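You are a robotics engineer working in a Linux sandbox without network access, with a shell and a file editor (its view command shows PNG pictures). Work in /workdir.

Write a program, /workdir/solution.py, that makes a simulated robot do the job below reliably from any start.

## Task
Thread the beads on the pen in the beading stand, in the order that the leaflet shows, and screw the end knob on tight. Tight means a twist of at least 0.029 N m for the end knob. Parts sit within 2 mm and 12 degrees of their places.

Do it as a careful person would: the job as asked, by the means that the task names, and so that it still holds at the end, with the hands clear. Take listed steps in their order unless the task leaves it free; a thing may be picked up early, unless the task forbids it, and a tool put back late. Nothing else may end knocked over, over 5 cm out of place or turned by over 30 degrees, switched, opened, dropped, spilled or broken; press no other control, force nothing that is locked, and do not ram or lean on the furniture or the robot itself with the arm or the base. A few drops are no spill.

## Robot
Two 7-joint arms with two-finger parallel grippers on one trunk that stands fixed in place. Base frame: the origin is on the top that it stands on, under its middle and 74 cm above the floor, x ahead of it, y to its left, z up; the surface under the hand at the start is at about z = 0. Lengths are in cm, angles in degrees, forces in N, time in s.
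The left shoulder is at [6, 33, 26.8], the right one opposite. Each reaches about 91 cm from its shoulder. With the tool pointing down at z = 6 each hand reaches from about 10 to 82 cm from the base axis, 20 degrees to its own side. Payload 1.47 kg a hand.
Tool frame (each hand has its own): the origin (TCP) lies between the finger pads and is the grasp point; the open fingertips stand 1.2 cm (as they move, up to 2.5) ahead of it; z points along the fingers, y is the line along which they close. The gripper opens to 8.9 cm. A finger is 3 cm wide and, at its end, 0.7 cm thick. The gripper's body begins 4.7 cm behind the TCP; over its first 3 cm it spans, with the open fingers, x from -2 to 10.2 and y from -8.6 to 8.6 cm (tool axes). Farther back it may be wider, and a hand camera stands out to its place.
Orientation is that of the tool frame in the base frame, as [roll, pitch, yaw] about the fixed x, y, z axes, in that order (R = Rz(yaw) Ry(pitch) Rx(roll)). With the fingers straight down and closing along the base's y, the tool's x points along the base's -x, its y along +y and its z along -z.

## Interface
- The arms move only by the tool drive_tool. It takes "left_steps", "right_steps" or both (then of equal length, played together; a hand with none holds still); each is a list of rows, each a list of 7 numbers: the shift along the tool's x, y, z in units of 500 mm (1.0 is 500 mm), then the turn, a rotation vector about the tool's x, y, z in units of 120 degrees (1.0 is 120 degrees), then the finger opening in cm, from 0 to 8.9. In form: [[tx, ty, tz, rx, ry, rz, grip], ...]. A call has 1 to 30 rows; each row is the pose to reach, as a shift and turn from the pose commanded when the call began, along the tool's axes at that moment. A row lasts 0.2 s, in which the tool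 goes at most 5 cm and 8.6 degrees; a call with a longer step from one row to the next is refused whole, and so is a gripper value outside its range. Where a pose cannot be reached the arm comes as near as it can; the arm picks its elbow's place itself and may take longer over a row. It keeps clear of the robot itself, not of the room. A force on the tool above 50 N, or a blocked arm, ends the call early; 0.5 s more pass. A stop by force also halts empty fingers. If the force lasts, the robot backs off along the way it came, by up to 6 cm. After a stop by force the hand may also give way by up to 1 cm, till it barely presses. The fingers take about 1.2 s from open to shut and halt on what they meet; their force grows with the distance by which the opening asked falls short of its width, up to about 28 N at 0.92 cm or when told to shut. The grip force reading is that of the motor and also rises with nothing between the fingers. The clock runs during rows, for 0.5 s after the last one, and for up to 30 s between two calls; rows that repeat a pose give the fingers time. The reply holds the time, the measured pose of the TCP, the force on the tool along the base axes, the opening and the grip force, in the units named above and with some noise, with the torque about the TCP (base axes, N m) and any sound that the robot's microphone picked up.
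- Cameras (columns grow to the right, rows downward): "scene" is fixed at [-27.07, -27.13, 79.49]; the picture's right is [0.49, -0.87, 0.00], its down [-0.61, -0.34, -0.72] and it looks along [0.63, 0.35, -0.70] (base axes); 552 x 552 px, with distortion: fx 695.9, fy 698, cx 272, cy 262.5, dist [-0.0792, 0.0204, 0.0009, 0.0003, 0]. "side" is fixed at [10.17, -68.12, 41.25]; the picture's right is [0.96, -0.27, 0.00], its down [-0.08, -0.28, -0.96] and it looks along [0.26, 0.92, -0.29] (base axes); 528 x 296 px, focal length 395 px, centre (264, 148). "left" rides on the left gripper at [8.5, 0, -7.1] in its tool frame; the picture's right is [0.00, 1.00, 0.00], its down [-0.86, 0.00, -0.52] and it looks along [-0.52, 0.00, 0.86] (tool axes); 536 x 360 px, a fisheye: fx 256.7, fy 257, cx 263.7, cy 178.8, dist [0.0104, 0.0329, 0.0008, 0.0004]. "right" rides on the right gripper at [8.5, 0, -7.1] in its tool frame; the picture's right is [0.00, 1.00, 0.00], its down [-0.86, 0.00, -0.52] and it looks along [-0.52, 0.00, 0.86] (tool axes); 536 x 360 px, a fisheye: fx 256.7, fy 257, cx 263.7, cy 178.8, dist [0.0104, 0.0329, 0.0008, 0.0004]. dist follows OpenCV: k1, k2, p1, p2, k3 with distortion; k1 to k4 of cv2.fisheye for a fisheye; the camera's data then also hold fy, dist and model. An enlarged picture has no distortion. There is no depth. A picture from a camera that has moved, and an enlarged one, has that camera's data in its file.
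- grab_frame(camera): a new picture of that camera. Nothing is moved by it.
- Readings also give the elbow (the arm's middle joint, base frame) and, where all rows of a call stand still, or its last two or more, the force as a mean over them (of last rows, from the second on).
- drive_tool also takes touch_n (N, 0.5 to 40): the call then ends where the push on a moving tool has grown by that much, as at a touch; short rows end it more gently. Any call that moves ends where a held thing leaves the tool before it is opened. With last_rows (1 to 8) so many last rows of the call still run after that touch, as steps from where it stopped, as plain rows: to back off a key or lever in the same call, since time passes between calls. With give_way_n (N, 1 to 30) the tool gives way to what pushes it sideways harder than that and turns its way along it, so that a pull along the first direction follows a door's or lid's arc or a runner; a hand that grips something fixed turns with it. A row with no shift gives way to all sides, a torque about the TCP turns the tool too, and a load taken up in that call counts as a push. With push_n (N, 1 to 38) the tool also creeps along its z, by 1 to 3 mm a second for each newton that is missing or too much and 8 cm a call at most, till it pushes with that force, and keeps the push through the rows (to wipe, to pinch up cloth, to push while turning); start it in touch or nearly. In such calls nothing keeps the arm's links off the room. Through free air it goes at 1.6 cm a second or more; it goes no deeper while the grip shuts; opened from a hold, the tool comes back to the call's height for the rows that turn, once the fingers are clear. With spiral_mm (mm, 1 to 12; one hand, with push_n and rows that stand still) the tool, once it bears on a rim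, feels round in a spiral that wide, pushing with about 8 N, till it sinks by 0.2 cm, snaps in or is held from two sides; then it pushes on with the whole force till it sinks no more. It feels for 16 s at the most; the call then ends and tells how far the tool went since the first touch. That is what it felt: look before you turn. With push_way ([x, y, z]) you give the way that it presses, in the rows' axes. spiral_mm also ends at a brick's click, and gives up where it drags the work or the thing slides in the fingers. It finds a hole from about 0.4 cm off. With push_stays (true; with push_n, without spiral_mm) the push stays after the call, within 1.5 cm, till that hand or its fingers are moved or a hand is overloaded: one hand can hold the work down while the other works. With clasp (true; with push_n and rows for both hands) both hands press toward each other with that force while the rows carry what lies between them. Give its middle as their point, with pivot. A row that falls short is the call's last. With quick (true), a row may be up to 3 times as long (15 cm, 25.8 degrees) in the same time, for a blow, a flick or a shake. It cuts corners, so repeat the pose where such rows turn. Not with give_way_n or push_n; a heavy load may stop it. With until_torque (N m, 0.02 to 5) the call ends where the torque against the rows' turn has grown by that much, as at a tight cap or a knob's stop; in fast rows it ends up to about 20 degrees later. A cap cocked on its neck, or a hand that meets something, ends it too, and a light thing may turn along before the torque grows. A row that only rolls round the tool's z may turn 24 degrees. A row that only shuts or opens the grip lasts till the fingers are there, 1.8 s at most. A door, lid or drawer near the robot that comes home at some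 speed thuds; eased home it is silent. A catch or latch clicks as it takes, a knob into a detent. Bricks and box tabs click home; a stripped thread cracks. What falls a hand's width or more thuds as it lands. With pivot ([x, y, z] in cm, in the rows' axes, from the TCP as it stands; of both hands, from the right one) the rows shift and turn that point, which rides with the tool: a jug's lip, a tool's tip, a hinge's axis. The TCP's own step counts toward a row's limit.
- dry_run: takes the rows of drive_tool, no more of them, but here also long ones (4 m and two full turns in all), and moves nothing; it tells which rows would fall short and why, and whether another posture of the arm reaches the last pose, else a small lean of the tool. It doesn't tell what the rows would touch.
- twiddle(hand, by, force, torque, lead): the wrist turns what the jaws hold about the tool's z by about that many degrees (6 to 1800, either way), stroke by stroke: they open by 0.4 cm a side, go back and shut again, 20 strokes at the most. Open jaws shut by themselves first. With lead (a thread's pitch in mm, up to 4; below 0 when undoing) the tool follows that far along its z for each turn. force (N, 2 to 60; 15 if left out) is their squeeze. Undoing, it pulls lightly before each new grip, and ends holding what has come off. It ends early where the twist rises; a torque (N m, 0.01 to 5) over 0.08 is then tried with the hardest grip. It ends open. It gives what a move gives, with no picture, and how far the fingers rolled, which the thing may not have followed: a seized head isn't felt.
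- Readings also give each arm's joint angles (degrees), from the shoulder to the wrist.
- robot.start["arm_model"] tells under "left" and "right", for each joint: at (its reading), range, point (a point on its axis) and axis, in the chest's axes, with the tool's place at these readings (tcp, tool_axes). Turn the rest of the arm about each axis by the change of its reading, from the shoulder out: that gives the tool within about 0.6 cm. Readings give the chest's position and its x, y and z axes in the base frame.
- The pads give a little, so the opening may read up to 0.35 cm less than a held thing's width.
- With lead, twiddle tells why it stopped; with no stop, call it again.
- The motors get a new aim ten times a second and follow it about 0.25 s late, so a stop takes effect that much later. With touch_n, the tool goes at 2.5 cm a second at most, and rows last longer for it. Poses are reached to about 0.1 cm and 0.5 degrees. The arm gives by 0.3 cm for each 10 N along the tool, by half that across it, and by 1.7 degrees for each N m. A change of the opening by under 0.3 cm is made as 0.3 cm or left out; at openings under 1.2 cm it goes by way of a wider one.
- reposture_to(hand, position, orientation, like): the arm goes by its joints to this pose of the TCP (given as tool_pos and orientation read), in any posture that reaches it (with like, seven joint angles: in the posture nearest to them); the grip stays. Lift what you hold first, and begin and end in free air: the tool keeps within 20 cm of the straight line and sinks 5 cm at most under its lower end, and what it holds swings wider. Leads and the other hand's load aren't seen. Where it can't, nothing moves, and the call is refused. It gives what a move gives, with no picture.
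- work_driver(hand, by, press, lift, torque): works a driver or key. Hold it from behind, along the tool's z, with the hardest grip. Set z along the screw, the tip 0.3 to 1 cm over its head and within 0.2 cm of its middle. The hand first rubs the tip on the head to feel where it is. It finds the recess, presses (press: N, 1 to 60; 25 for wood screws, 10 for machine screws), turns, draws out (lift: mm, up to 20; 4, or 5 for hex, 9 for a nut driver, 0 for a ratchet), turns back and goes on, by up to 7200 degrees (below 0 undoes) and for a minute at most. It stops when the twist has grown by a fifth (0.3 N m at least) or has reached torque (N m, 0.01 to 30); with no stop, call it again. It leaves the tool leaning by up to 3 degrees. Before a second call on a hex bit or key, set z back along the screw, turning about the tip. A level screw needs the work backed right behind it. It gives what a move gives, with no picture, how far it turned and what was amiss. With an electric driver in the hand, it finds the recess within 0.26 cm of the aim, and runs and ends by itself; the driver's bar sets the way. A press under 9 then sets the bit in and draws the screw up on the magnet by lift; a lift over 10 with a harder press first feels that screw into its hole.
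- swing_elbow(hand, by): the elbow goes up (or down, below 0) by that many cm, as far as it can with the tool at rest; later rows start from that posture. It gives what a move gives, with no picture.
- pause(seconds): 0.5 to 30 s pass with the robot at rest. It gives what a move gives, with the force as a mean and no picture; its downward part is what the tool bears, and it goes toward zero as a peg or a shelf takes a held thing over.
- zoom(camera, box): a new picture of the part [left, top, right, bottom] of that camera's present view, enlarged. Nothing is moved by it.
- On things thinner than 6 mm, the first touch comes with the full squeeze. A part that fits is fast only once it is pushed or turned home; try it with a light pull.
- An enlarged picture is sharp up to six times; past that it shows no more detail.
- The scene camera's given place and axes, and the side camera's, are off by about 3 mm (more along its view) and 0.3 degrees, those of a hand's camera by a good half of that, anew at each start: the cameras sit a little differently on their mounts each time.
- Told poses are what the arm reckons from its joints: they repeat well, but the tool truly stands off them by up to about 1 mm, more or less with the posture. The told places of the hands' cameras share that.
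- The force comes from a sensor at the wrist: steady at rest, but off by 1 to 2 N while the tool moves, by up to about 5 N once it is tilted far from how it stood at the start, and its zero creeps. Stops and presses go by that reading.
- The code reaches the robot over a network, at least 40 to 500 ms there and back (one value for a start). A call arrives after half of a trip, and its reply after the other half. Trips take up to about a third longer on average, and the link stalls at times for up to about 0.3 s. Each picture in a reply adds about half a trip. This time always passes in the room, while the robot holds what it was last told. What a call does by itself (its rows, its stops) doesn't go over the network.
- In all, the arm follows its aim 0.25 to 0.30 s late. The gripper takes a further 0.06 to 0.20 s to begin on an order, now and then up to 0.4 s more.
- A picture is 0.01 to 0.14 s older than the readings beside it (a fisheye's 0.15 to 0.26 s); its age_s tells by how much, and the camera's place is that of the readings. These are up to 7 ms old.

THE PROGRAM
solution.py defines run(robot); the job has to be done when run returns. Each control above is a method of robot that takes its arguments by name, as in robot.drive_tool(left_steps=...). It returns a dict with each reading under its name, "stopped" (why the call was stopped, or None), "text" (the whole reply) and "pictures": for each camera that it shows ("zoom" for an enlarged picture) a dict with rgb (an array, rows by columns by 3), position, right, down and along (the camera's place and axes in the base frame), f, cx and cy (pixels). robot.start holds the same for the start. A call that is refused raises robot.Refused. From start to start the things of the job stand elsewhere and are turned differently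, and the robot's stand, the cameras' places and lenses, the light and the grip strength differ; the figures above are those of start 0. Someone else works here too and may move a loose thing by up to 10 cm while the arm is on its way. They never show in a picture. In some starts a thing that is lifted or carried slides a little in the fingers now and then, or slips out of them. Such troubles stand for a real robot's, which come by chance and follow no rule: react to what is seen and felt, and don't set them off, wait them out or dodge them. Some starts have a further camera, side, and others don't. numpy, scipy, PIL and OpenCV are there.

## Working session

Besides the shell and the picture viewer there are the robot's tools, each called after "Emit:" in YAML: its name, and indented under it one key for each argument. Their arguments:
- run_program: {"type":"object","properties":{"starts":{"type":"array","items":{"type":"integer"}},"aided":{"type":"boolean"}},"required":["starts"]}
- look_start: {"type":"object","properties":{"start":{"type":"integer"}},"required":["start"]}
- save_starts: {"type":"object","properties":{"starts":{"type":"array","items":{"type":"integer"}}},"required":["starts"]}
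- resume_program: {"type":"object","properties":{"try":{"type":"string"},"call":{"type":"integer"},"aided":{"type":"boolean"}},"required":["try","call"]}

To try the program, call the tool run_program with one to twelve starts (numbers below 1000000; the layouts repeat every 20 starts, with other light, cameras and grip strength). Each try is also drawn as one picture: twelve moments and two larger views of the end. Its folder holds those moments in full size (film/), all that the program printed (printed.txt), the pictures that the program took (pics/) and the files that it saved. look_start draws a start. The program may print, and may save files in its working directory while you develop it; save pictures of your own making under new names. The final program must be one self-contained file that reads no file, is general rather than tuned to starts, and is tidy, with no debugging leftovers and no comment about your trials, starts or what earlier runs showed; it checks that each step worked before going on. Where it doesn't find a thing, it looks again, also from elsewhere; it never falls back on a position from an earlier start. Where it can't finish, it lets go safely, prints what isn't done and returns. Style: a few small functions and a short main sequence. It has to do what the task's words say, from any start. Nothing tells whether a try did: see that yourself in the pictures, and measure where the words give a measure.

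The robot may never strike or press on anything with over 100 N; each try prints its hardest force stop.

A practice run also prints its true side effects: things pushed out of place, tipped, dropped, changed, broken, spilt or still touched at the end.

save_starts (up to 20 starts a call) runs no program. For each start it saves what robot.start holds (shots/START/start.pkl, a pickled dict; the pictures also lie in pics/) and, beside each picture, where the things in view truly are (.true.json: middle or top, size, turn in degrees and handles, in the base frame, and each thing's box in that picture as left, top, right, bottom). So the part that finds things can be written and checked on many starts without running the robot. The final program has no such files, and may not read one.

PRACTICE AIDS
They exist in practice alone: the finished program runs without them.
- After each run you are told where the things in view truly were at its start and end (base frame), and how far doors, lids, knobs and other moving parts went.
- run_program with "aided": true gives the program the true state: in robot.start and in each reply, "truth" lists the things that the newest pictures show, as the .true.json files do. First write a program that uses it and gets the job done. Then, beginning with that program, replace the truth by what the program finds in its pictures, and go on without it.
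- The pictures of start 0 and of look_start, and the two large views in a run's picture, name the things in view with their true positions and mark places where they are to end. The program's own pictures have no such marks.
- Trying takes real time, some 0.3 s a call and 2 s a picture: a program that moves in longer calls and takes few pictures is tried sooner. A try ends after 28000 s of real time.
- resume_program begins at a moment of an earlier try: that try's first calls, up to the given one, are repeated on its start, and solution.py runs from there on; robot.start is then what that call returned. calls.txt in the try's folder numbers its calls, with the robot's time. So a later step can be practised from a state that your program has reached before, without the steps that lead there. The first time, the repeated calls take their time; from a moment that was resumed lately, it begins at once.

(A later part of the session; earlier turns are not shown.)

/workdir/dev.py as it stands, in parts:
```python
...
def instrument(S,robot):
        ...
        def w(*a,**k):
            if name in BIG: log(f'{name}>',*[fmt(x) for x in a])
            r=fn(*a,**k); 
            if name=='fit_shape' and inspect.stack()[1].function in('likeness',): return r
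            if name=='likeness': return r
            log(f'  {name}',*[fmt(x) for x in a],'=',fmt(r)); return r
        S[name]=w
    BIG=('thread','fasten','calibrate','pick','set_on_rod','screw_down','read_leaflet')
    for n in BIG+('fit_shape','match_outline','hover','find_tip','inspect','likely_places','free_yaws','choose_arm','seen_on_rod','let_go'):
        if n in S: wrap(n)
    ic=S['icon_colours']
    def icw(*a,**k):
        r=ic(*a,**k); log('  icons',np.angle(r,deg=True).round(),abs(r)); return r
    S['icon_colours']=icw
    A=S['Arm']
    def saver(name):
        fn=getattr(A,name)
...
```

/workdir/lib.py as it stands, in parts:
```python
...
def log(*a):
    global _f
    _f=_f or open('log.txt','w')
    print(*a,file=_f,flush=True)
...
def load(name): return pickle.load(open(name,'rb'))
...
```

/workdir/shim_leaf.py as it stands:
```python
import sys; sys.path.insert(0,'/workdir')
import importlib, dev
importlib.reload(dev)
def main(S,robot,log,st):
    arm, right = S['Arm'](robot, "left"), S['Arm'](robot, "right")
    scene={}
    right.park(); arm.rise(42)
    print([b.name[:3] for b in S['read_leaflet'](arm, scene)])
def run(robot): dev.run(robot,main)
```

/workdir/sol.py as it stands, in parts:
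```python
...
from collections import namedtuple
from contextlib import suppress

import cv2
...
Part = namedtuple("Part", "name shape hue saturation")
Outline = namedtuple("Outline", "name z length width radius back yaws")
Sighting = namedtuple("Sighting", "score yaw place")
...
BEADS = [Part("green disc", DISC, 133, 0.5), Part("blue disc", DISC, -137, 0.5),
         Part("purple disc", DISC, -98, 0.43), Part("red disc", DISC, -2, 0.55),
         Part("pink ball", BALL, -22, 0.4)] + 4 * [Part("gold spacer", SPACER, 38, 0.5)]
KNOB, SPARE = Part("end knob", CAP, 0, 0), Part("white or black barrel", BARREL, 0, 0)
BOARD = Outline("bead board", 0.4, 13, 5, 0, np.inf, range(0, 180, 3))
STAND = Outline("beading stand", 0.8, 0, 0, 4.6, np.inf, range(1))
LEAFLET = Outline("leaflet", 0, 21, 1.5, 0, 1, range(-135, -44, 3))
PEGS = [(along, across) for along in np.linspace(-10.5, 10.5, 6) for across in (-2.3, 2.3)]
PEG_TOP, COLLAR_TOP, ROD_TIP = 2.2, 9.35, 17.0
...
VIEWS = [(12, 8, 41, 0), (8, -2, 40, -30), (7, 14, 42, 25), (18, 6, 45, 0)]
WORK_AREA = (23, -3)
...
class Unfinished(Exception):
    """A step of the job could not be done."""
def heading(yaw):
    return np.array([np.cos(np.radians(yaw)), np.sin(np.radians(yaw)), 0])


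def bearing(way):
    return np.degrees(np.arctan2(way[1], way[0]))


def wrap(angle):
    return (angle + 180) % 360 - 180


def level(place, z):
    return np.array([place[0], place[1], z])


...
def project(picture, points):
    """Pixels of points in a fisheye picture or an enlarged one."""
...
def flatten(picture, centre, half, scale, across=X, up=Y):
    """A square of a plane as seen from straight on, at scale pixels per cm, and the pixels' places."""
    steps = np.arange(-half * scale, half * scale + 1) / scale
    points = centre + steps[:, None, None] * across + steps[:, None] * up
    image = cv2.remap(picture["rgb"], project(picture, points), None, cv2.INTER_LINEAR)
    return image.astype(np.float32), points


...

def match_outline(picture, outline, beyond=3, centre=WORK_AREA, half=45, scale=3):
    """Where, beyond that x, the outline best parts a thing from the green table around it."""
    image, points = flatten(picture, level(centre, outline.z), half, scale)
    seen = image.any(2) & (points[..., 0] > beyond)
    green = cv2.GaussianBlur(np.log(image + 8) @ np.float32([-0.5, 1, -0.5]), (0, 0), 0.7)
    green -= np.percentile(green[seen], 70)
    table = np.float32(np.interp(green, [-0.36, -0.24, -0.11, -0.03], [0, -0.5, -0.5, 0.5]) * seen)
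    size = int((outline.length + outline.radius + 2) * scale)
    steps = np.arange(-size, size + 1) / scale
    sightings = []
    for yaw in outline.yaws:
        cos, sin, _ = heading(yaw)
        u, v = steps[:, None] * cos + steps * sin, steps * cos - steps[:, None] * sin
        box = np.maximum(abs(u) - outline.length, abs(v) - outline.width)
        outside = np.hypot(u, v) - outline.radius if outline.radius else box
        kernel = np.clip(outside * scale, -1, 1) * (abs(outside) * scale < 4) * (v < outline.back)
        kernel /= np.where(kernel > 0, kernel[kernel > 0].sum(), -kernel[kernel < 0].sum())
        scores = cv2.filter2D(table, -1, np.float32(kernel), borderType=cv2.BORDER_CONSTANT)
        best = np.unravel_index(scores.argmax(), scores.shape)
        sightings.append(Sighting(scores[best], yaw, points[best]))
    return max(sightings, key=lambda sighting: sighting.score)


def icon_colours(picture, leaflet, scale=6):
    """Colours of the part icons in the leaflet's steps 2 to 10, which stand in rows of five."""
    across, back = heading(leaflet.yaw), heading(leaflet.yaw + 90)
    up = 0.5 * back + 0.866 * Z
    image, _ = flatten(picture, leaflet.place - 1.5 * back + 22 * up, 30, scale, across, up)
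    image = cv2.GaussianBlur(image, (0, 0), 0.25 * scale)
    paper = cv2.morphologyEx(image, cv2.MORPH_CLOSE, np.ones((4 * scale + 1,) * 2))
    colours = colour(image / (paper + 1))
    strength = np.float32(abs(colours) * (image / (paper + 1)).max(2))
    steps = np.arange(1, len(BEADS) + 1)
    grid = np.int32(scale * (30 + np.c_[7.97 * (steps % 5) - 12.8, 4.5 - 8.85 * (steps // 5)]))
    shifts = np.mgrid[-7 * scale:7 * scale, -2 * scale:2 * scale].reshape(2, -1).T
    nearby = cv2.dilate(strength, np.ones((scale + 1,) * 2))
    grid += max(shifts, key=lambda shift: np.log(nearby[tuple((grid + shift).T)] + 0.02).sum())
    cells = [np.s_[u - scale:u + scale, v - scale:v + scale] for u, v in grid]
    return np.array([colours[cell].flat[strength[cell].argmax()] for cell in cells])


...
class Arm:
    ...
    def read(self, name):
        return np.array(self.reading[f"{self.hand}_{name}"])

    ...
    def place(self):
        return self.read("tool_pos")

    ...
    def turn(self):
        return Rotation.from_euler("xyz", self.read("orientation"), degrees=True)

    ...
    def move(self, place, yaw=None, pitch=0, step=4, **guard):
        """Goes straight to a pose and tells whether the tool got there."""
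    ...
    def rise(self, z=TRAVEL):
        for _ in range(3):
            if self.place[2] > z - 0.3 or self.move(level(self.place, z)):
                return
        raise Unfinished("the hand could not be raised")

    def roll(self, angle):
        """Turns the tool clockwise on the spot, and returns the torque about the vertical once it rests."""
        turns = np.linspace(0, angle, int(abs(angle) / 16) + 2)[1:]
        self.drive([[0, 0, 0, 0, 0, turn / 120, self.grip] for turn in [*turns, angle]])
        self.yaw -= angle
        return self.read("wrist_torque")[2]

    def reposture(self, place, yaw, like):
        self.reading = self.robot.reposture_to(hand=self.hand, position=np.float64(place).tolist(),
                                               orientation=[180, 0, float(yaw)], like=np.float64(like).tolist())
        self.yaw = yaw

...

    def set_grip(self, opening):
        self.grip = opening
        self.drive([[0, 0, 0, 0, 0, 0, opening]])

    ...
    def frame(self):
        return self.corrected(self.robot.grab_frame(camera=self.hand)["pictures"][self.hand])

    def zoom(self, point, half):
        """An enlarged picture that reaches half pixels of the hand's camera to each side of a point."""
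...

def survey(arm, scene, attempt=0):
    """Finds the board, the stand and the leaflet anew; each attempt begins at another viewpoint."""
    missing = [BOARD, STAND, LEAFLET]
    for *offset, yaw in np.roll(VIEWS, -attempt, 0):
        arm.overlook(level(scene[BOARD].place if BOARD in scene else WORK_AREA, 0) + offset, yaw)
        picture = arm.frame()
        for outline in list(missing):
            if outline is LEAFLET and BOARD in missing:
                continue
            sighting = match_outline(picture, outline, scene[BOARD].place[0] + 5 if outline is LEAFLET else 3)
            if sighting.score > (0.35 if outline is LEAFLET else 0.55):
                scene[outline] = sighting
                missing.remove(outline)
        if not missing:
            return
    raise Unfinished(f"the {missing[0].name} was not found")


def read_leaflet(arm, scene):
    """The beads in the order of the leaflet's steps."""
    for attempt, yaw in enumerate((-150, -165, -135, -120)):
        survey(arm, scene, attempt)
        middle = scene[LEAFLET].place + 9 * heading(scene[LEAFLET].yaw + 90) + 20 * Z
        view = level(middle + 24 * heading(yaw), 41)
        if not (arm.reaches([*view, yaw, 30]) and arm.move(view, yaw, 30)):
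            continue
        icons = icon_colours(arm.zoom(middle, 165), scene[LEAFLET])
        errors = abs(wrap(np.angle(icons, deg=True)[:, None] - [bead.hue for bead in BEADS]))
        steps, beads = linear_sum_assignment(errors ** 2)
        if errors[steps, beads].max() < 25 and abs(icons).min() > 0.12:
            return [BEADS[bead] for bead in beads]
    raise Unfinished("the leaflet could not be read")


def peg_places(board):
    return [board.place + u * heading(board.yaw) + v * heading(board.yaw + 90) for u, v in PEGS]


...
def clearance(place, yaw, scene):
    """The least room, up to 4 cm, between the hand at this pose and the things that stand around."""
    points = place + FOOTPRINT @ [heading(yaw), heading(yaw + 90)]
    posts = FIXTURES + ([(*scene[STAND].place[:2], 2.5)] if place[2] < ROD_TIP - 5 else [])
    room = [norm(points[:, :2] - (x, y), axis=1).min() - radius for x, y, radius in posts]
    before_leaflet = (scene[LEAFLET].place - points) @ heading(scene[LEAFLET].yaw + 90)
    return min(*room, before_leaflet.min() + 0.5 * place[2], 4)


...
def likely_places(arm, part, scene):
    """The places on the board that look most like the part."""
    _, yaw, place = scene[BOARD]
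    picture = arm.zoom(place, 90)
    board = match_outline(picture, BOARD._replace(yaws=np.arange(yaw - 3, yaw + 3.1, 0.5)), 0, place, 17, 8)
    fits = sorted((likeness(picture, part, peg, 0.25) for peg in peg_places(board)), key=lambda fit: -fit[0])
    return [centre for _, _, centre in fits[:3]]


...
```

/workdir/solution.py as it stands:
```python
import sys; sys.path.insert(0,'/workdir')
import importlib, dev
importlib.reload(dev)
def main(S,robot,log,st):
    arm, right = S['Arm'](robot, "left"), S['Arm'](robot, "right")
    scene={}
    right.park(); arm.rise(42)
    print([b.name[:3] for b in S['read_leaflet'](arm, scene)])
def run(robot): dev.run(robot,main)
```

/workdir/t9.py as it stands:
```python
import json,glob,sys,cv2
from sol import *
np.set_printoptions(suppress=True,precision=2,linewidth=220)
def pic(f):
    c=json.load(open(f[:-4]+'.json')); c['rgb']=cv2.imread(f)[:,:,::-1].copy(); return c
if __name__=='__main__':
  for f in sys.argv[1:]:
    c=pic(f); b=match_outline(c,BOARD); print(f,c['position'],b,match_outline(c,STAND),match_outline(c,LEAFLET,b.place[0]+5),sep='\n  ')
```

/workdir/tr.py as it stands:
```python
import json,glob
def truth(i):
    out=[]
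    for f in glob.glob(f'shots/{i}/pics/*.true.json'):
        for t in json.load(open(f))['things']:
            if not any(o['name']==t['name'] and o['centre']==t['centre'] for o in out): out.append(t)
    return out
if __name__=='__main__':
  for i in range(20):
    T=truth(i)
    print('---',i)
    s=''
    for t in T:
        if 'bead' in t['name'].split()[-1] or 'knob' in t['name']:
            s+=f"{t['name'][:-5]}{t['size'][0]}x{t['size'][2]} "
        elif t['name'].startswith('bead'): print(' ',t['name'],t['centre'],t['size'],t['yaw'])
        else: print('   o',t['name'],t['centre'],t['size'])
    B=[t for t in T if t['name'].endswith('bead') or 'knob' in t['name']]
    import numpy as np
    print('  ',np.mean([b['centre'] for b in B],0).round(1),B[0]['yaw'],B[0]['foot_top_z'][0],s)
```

View /workdir/v/a.png

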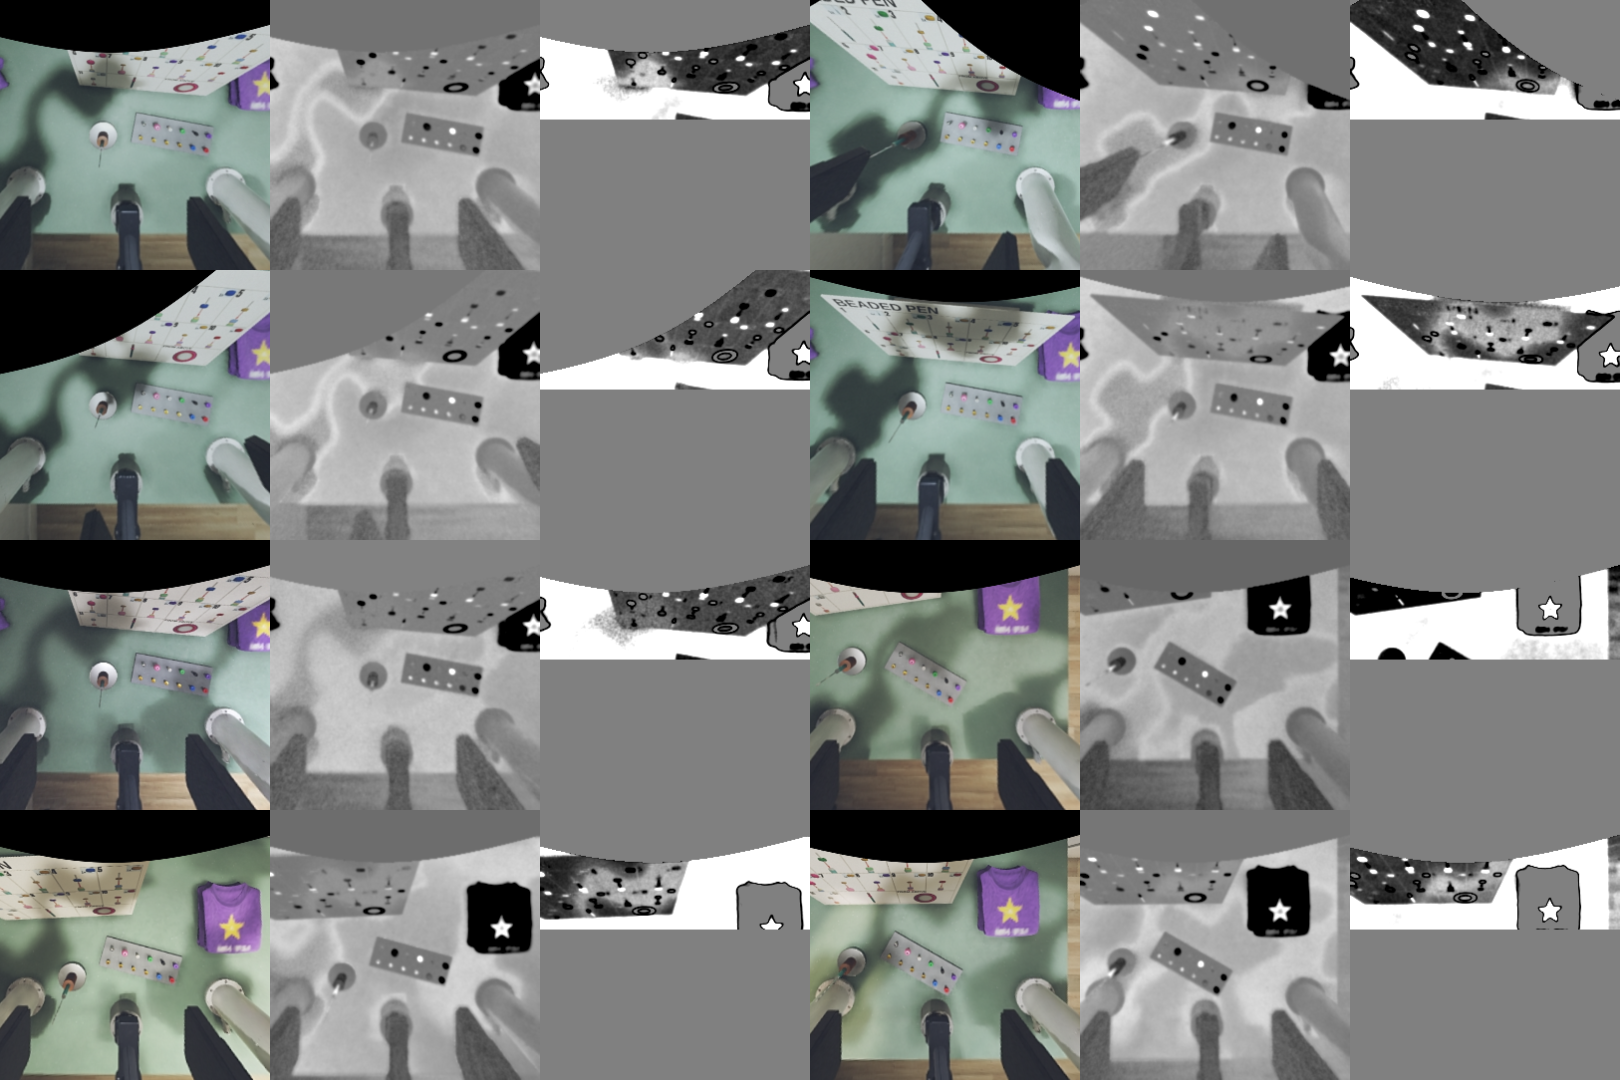

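```bash
cd /workdir && cat > t11.py <<'E'
from lib import load
import glob,sys,cv2,time,re,os
from sol import *
from tr import truth
from t9 import pic
np.set_printoptions(suppress=True,precision=2,linewidth=220)
def leaflet_axes(yaw):
    return heading(yaw), 0.5 * heading(yaw + 90) + 0.866 * Z
def match_leaflet(picture, board):
    cues = np.log(np.float32(picture["rgb"]) + 8) @ np.float32([[1, 10], [0, -20], [1, 10]])
    cues = cv2.GaussianBlur(cues, (0, 0), 1)
    places = level(board.place, 0) + np.mgrid[6:36, -20:45, 0:1].reshape(3, -1).T
    sightings = []
    for yaw in range(-123, -56, 3):
        seen = []
        for margin in (0.9, -0.9):
            rim = [(u, margin) for u in range(-20, 21, 2)]
            rim += [(side * (21 - margin), v) for side in (-1, 1) for v in range(2, 12)]
            pixels = project(picture, places[:, None] + np.array(rim) @ leaflet_axes(yaw))
            seen.append(cv2.remap(cues, pixels, None, cv2.INTER_LINEAR, borderValue=(np.nan,)*2))
        scores = np.nan_to_num(np.clip((seen[0] - seen[1]).min(2), 0, 0.6)).mean(1) / 0.6
        sightings.append(Sighting(scores.max(), yaw, places[scores.argmax()]))
    return max(sightings, key=lambda sighting: sighting.score)
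if __name__=='__main__':
  for d in sorted(glob.glob('runs/0*_start*')):
    n=int(d.split('start')[1])%20
    lf=[t for t in truth(n) if 'leaflet' in t['name']][0]; foot=level(lf['centre'],0)-9.65*heading(lf['yaw']+90)
    F=sorted(glob.glob(d+'/z/*survey*.pkl')); F=F[:4] if 'start112' in d else F[:2]
    for f in F:
        c=load(f); b=match_outline(c,BOARD); t=time.time(); m=match_leaflet(c,b); t=time.time()-t
        e=m.place-foot
        print(f[5:],f'{m.score:.2f} dyaw {m.yaw-lf["yaw"]:.0f} along {e@heading(lf["yaw"]):.1f} back {e@heading(lf["yaw"]+90):.1f}  rel',foot[:2]-b.place[:2],f'{t:.1f}s')
E
python t11.py
```

```text
010_start12/z/003_survey.pkl 0.33 dyaw -10 along 10.4 back 21.5  rel [-7.55 33.21] 0.3s
010_start4/z/003_survey.pkl 0.69 dyaw 3 along 0.6 back -0.1  rel [20.08 10.6 ] 0.3s
014_start24/z/001_surveyf.pkl 0.97 dyaw 0 along 0.3 back -0.1  rel [20.08 11.27] 0.3s
014_start24/z/004_survey.pkl 0.96 dyaw 0 along 0.3 back 0.2  rel [19.75 11.27] 0.3s
016_start21/z/001_surveyf.pkl 0.97 dyaw 0 along 0.4 back -0.2  rel [20.02  6.41] 0.3s
016_start21/z/004_survey.pkl 0.92 dyaw 0 along -0.7 back -0.1  rel [19.36  6.41] 0.3s
016_start22/z/001_surveyf.pkl 0.85 dyaw 1 along 0.1 back 0.4  rel [22.61 16.06] 0.3s
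016_start25/z/001_surveyf.pkl 0.96 dyaw 0 along 0.2 back -0.1  rel [10.05 24.23] 0.3s
016_start25/z/004_survey.pkl 0.81 dyaw 0 along -0.1 back -0.1  rel [10.05 23.9 ] 0.4s
016_start27/z/001_surveyf.pkl 0.77 dyaw -1 along 0.2 back -0.0  rel [14.04 20.24] 0.3s
016_start32/z/001_surveyf.pkl 0.90 dyaw -1 along -0.1 back 0.2  rel [14.79  9.87] 0.3s
016_start32/z/004_survey.pkl 0.70 dyaw 2 along -0.1 back -0.5  rel [14.45  9.87] 0.4s
016_start37/z/001_surveyf.pkl 0.90 dyaw 0 along 0.1 back -0.4  rel [14.36 24.13] 0.3s
016_start37/z/004_survey.pkl 0.62 dyaw 3 along 0.8 back 0.6  rel [14.36 23.79] 0.3s
019_start41/z/003_survey.pkl 0.79 dyaw 0 along 0.2 back 0.3  rel [19.69  6.08] 0.3s
019_start41/z/009_survey.pkl 0.78 dyaw 0 along 0.5 back 0.1  rel [19.69  6.41] 0.3s
020_start42/z/003_survey.pkl 0.61 dyaw 1 along -0.2 back 0.4  rel [22.61 15.72] 0.4s
020_start42/z/009_survey.pkl 0.69 dyaw 1 along -0.6 back -0.2  rel [22.28 15.39] 0.4s
020_start44/z/003_survey.pkl 0.80 dyaw 0 along -0.1 back 0.2  rel [19.75 10.93] 0.3s
020_start44/z/007_survey.pkl 0.73 dyaw 0 along -0.1 back 0.2  rel [19.75 10.93] 0.4s
020_start52/z/003_survey.pkl 0.71 dyaw -1 along -1.1 back 0.1  rel [14.79  9.87] 0.4s
020_start52/z/004_survey.pkl 0.80 dyaw -1 along -0.4 back -0.5  rel [14.45  9.54] 0.3s
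020_start57/z/003_survey.pkl 0.64 dyaw 0 along -0.2 back -0.4  rel [14.36 23.79] 0.3s
020_start57/z/009_survey.pkl 0.64 dyaw 0 along -0.2 back -0.4  rel [14.36 23.79] 0.4s
021_start64/z/003_survey.pkl 0.85 dyaw 0 along -0.1 back -0.1  rel [20.08 10.93] 0.3s
021_start64/z/005_survey.pkl 0.68 dyaw 0 along 0.3 back 0.2  rel [19.75 11.27] 0.4s
021_start77/z/003_survey.pkl 0.54 dyaw 0 along -0.2 back 0.3  rel [14.7  23.79] 0.3s
022_start64/z/003_survey.pkl 0.66 dyaw 3 along 0.6 back 0.2  rel [19.75 10.6 ] 0.3s
022_start64/z/005_survey.pkl 0.67 dyaw 0 along 0.3 back 0.2  rel [19.75 11.27] 0.4s
022_start77/z/003_survey.pkl 0.55 dyaw 0 along -0.2 back 0.3  rel [14.7  23.79] 0.3s
022_start77/z/009_survey.pkl 0.83 dyaw 0 along -0.2 back 0.3  rel [14.7  23.79] 0.4s
024_start112/z/003_survey.pkl 0.56 dyaw -1 along -0.2 back 0.5  rel [14.45  9.87] 0.4s
024_start112/z/004_survey.pkl 0.63 dyaw 2 along -0.2 back 0.5  rel [14.45  9.87] 0.4s
024_start112/z/006_survey.pkl 0.44 dyaw 2 along 0.9 back -0.4  rel [14.45  9.87] 0.4s
024_start112/z/007_survey.pkl 0.46 dyaw -1 along -0.4 back -0.5  rel [14.45  9.54] 0.3s
```

```bash
cd /workdir && cat > t12.py <<'E'
from lib import load
import glob,sys,cv2,time,re,os
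from sol import *
from tr import truth
np.set_printoptions(suppress=True,precision=2,linewidth=220)
def mo(picture, outline, true, knots, beyond=3, centre=WORK_AREA, half=45, scale=3):
    image, points = flatten(picture, level(centre, outline.z), half, scale)
    seen = image.any(2) & (points[..., 0] > beyond)
    green = cv2.GaussianBlur(np.log(image + 8) @ np.float32([-0.5, 1, -0.5]), (0, 0), 0.7)
    green -= np.percentile(green[seen], 70)
    table = np.float32(np.interp(green, knots, [0, -0.5, -0.5, 0.5]) * seen)
    size = int((outline.length + outline.radius + 2) * scale)
    steps = np.arange(-size, size + 1) / scale
    S=[]
    for yaw in outline.yaws:
        cos, sin, _ = heading(yaw)
        u, v = steps[:, None] * cos + steps * sin, steps * cos - steps[:, None] * sin
        box = np.maximum(abs(u) - outline.length, abs(v) - outline.width)
        outside = np.hypot(u, v) - outline.radius if outline.radius else box
        kernel = np.clip(outside * scale, -1, 1) * (abs(outside) * scale < 4)
        kernel /= np.where(kernel > 0, kernel[kernel > 0].sum(), -kernel[kernel < 0].sum())
        S.append(cv2.filter2D(table, -1, np.float32(kernel), borderType=cv2.BORDER_CONSTANT))
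    S=np.max(S,0); d=norm(points[...,:2]-true[:2],axis=2)
    return S[d<1.2].max(), S[d>(8 if outline is BOARD else 4)].max()
for d in sorted(glob.glob('runs/0*_start*'))[10:]:
    n=int(d.split('start')[1])%20
    T=truth(n); pen=np.array([t for t in T if 'pen' in t['name']][0]['centre'])
    F=sorted(glob.glob(d+'/z/*survey*.pkl')); F=F[:4] if 'start112' in d else F[:2]+F[5:6]
    for f in F:
        c=load(f); b=match_outline(c,BOARD)
        print(f[5:].ljust(32),*[np.array([*mo(c,BOARD,b.place,k),*mo(c,STAND,pen,k)]) for k in ([-0.36, -0.24, -0.11, -0.03],[-0.36, -0.24, -0.085, -0.03],[-0.36, -0.24, -0.07, -0.035])])
E
python t12.py
```

```text
010_start12/z/003_survey.pkl     [0.25 0.25 0.   0.24] [0.26 0.4  0.   0.29] [0.26 0.42 0.   0.33]
010_start4/z/003_survey.pkl      [0.73 0.35 0.61 0.43] [0.92 0.47 0.8  0.47] [0.96 0.49 0.87 0.49]
014_start24/z/001_surveyf.pkl    [0.68 0.43 0.79 0.41] [0.74 0.49 0.9  0.46] [0.73 0.5  0.92 0.46]
014_start24/z/004_survey.pkl     [0.85 0.52 0.82 0.43] [0.89 0.56 0.89 0.46] [0.89 0.57 0.9  0.46]
016_start21/z/001_surveyf.pkl    [0.67 0.51 0.94 0.34] [0.67 0.51 0.96 0.4 ] [0.67 0.51 0.96 0.39]
016_start21/z/004_survey.pkl     [0.9  0.49 0.79 0.45] [0.91 0.49 0.81 0.45] [0.91 0.49 0.8  0.46]
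016_start22/z/001_surveyf.pkl    [0.91 0.45 0.88 0.4 ] [0.9  0.45 0.91 0.43] [0.9  0.44 0.91 0.46]
016_start25/z/001_surveyf.pkl    [0.86 0.45 0.7  0.41] [0.95 0.5  0.85 0.39] [0.96 0.51 0.88 0.42]
016_start25/z/004_survey.pkl     [0.78 0.41 0.66 0.41] [0.94 0.49 0.84 0.48] [0.97 0.51 0.9  0.48]
016_start27/z/001_surveyf.pkl    [0.89 0.47 0.81 0.48] [0.89 0.49 0.81 0.5 ] [0.89 0.49 0.78 0.5 ]
016_start32/z/001_surveyf.pkl    [0.88 0.49 0.68 0.43] [0.91 0.51 0.64 0.46] [0.92 0.51 0.63 0.46]
016_start32/z/004_survey.pkl     [0.9  0.5  0.72 0.45] [0.91 0.51 0.69 0.46] [0.91 0.51 0.69 0.46]
016_start37/z/001_surveyf.pkl    [0.76 0.4  0.73 0.38] [0.89 0.5  0.91 0.38] [0.9  0.53 0.93 0.42]
016_start37/z/004_survey.pkl     [0.76 0.41 0.75 0.43] [0.92 0.5  0.89 0.47] [0.94 0.51 0.91 0.48]
019_start41/z/003_survey.pkl     [0.82 0.48 0.79 0.46] [0.94 0.53 0.78 0.47] [0.95 0.54 0.77 0.47]
019_start41/z/009_survey.pkl     [0.84 0.51 0.88 0.46] [0.84 0.51 0.92 0.48] [0.84 0.5  0.93 0.47]
019_start41/z/039_survey.pkl     [0.85 0.5  0.87 0.41] [0.85 0.5  0.92 0.42] [0.84 0.5  0.93 0.43]
020_start42/z/003_survey.pkl     [0.9  0.48 0.87 0.45] [0.9  0.47 0.91 0.45] [0.9  0.47 0.92 0.45]
020_start42/z/009_survey.pkl     [0.92 0.5  0.89 0.45] [0.94 0.51 0.93 0.46] [0.94 0.51 0.95 0.51]
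020_start42/z/037_survey.pkl     [0.92 0.49 0.84 0.41] [0.94 0.5  0.87 0.43] [0.94 0.5  0.88 0.44]
020_start44/z/003_survey.pkl     [0.81 0.4  0.59 0.43] [0.94 0.48 0.71 0.48] [0.95 0.5  0.73 0.5 ]
020_start44/z/007_survey.pkl     [0.89 0.46 0.82 0.44] [0.95 0.49 0.9  0.47] [0.96 0.5  0.92 0.49]
020_start44/z/031_survey.pkl     [0.9  0.48 0.82 0.4 ] [0.95 0.51 0.89 0.47] [0.95 0.51 0.91 0.47]
020_start52/z/003_survey.pkl     [0.87 0.5  0.86 0.46] [0.9  0.52 0.95 0.48] [0.91 0.52 0.97 0.46]
020_start52/z/004_survey.pkl     [0.91 0.49 0.8  0.4 ] [0.94 0.5  0.8  0.46] [0.95 0.5  0.8  0.48]
020_start52/z/031_survey.pkl     [0.9  0.5  0.83 0.41] [0.92 0.52 0.9  0.48] [0.93 0.52 0.92 0.49]
020_start57/z/003_survey.pkl     [0.79 0.44 0.75 0.45] [0.92 0.51 0.88 0.47] [0.94 0.52 0.91 0.49]
020_start57/z/009_survey.pkl     [0.91 0.49 0.87 0.46] [0.95 0.51 0.93 0.45] [0.96 0.51 0.94 0.46]
020_start57/z/037_survey.pkl     [0.91 0.47 0.86 0.41] [0.96 0.49 0.93 0.4 ] [0.97 0.5  0.94 0.44]
021_start64/z/003_survey.pkl     [0.86 0.46 0.69 0.46] [0.93 0.51 0.83 0.51] [0.93 0.51 0.85 0.5 ]
021_start64/z/005_survey.pkl     [0.87 0.44 0.78 0.44] [0.96 0.5  0.88 0.44] [0.97 0.51 0.91 0.47]
021_start77/z/003_survey.pkl     [0.79 0.42 0.71 0.47] [0.93 0.49 0.85 0.48] [0.94 0.5  0.89 0.49]
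022_start64/z/003_survey.pkl     [0.87 0.46 0.66 0.46] [0.93 0.49 0.8  0.47] [0.94 0.49 0.82 0.47]
022_start64/z/005_survey.pkl     [0.88 0.45 0.78 0.45] [0.96 0.5  0.89 0.45] [0.97 0.51 0.91 0.49]
022_start64/z/025_survey.pkl     [0.88 0.46 0.79 0.39] [0.96 0.51 0.89 0.46] [0.97 0.51 0.92 0.51]
022_start77/z/003_survey.pkl     [0.79 0.42 0.72 0.47] [0.92 0.49 0.86 0.48] [0.94 0.5  0.89 0.5 ]
022_start77/z/009_survey.pkl     [0.84 0.46 0.75 0.45] [0.94 0.51 0.87 0.45] [0.95 0.51 0.9  0.48]
022_start77/z/037_survey.pkl     [0.84 0.45 0.75 0.39] [0.93 0.5  0.86 0.45] [0.95 0.5  0.89 0.48]
024_start112/z/003_survey.pkl    [0.7  0.39 0.73 0.44] [0.89 0.5  0.92 0.48] [0.92 0.52 0.96 0.49]
024_start112/z/004_survey.pkl    [0.71 0.37 0.63 0.39] [0.91 0.48 0.79 0.45] [0.93 0.49 0.86 0.5 ]
024_start112/z/006_survey.pkl    [0.69 0.37 0.68 0.43] [0.89 0.49 0.9  0.47] [0.93 0.51 0.94 0.48]
024_start112/z/007_survey.pkl    [0.69 0.38 0.63 0.43] [0.89 0.49 0.83 0.47] [0.92 0.51 0.87 0.49]
```

```bash
cd /workdir && python - <<'E'
s=open('sol.py').read()
def rep(a,b):
    global s
    assert s.count(a)==1,(s.count(a),a); s=s.replace(a,b)
rep('"name z length width radius back yaws"','"name z length width radius yaws"')
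rep('''BOARD = Outline("bead board", 0.4, 13, 5, 0, np.inf, range(0, 180, 3))
STAND = Outline("beading stand", 0.8, 0, 0, 4.6, np.inf, range(1))
LEAFLET = Outline("leaflet", 0, 21, 1.5, 0, 1, range(-135, -44, 3))
''','''BOARD = Outline("bead board", 0.4, 13, 5, 0, range(0, 180, 3))
STAND = Outline("beading stand", 0.8, 0, 0, 4.6, range(1))
LEAFLET = Outline("leaflet", 0, 21, 0, 0, range(-126, -53, 3))
''')
rep('''def match_outline(picture, outline, beyond=3, centre=WORK_AREA, half=45, scale=3):
    """Where, beyond that x, the outline best parts a thing from the green table around it."""''','''def match_outline(picture, outline, centre=WORK_AREA, half=45, scale=3):
    """Where the outline best parts a grey thing from the green table around it."""''')
rep("(points[..., 0] > beyond)","(points[..., 0] > 3)")
rep("-0.11, -0.03]","-0.08, -0.03]")
rep(" * (abs(outside) * scale < 4) * (v < outline.back)"," * (abs(outside) * scale < 4)")
rep('''def icon_colours(picture, leaflet, scale=6):''','''def leaflet_axes(yaw):
    """The ways across and up the leaflet's face, which leans back by 30 degrees."""
    return np.array([heading(yaw), 0.5 * heading(yaw + 90) + 0.866 * Z])


def match_leaflet(picture, board):
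    """Where, behind the board, the leaflet's foot and sides best part bright paper from green table."""
    bright_and_grey = np.log(np.float32(picture["rgb"]) + 8) @ np.float32([[1.7, 17], [0, -34], [1.7, 17]])
    cues = cv2.GaussianBlur(bright_and_grey, (0, 0), 1)
    places = level(board.place, 0) + np.mgrid[5:38, -20:45, 0:1].reshape(3, -1).T
    rims = [[(u, margin) for u in range(-20, 21, 2)]
            + [(side * (LEAFLET.length - margin), v) for side in (-1, 1) for v in range(2, 12)]
            for margin in (0.9, -0.9)]
    sightings = []
    for yaw in LEAFLET.yaws:
        inside, outside = (cv2.remap(cues, project(picture, places[:, None] + rim @ leaflet_axes(yaw)), None,
                                     cv2.INTER_LINEAR, borderValue=(np.nan, np.nan)) for rim in rims)
        scores = np.nan_to_num(np.clip((inside - outside).min(2), 0, 1)).mean(1)
        sightings.append(Sighting(scores.max(), yaw, places[scores.argmax()]))
    return max(sightings, key=lambda sighting: sighting.score)


def icon_colours(picture, leaflet, scale=6):''')
rep('''    across, back = heading(leaflet.yaw), heading(leaflet.yaw + 90)
    up = 0.5 * back + 0.866 * Z
    image, _ = flatten(picture, leaflet.place - 1.5 * back + 22 * up, 30, scale, across, up)
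''','''    across, up = leaflet_axes(leaflet.yaw)
    image, _ = flatten(picture, leaflet.place + 22 * up, 30, scale, across, up)
''')
rep("np.mgrid[-7 * scale:7 * scale, -2 * scale:2 * scale]","np.mgrid[-4 * scale:4 * scale, -2 * scale:2 * scale]")
i=s.index('    def reposture('); j=s.index('    def set_grip(')
s=s[:i]+'''    def reposture(self, place, yaw, pitch, like):
        """Goes to a pose in the posture nearest to those joint angles, and tells whether it could."""
        try:
            self.reading = self.robot.reposture_to(hand=self.hand, position=np.float64(place).tolist(),
                                                   orientation=[180, pitch, float(yaw)], like=like)
        except self.robot.Refused:
            return False
        self.yaw = yaw
        return True

    def park(self):
        self.rise(42)
        if not self.reposture([25, 58 * self.side, 44], 0, 0, [30, -50, -40, 104, -32, 114, -13]):
            raise Unfinished(f"the {self.hand} arm could not be parked")

    def overlook(self, place, yaw, pitch=0):
        """Goes to a pose high up, in a posture that leaves the wrist room to turn."""
        self.rise()
        self.move(place)
        swing = float(-self.side * bearing(place - self.shoulder))
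        return self.reposture(place, yaw, pitch, [swing, -30, 0, 110, 0, 90, float(swing + self.side * yaw)])

'''+s[j:]
rep("from contextlib import suppress\n","")
i=s.index('def survey('); j=s.index('def peg_places(')
s=s[:i]+'''def survey(arm, scene, attempt=0):
    """Finds the board, the stand and the leaflet anew; each attempt begins at another viewpoint."""
    found = {}
    for *offset, yaw in np.roll(VIEWS, -attempt, 0):
        arm.overlook(level(scene[BOARD].place if BOARD in scene else WORK_AREA, 0) + offset, yaw)
        picture = arm.frame()
        for outline in {BOARD, STAND} - set(found):
            if (sighting := match_outline(picture, outline)).score > 0.6:
                found[outline] = sighting
        if BOARD in found and (sighting := match_leaflet(picture, found[BOARD])).score > 0.4:
            found[LEAFLET] = sighting
        scene.update(found)
        if len(found) == 3:
            return
    for outline in {BOARD, STAND, LEAFLET} - set(scene):
        raise Unfinished(f"the {outline.name} was not found")


def read_leaflet(arm, scene):
    """The beads in the order of the leaflet's steps."""
    for attempt in range(len(VIEWS)):
        survey(arm, scene, attempt)
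        facing = scene[LEAFLET].yaw - 90
        middle = scene[LEAFLET].place + 22 * leaflet_axes(scene[LEAFLET].yaw)[1]
        views = {yaw: level(middle + 24 * heading(yaw), 41) for yaw in range(facing - 45, facing + 46, 15)}
        yaw = sorted(views, key=lambda yaw: abs(norm((views[yaw] - arm.shoulder)[:2]) - 35)
                     + abs(yaw - facing) / 3)[attempt]
        if arm.overlook(views[yaw], yaw, 30):
            icons = icon_colours(arm.zoom(middle, 165), scene[LEAFLET])
            errors = abs(wrap(np.angle(icons, deg=True)[:, None] - [bead.hue for bead in BEADS]))
            steps, beads = linear_sum_assignment(errors ** 2)
            if errors[steps, beads].max() < 25 and abs(icons).min() > 0.12:
                return [BEADS[bead] for bead in beads]
    raise Unfinished("the leaflet could not be read")


'''+s[j:]
rep("0.5)), 0, place, 17, 8)","0.5)), place, 17, 8)")
rep("before_leaflet.min() + 0.5 * place[2], 4)","before_leaflet.min() + 1.5 + 0.5 * place[2], 4)")
open('sol.py','w').write(s)
d=open('dev.py').read()
d=d.replace("'match_outline',","'match_outline','match_leaflet',")
open('dev.py','w').write(d)
E
python -c "import sol"; sed -n '/^def clearance/,/^def hover/p' sol.py
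```

```text
def clearance(place, yaw, scene):
    """The least room, up to 4 cm, between the hand at this pose and the things that stand around."""
    points = place + FOOTPRINT @ [heading(yaw), heading(yaw + 90)]
    posts = FIXTURES + ([(*scene[STAND].place[:2], 2.5)] if place[2] < ROD_TIP - 5 else [])
    room = [norm(points[:, :2] - (x, y), axis=1).min() - radius for x, y, radius in posts]
    before_leaflet = (scene[LEAFLET].place - points) @ heading(scene[LEAFLET].yaw + 90)
    return min(*room, before_leaflet.min() + 1.5 + 0.5 * place[2], 4)


def hover(arm, place, scene, shun=None):
```

```bash
cd /workdir && sed -i 's/before_leaflet.min() + 1.5 + 0.5 \* place\[2\], 4)/before_leaflet.min() + 0.5 * (place[2] + 3), 4)/' sol.py && cp shim_leaf.py solution.py
```

```text
(no output)
```

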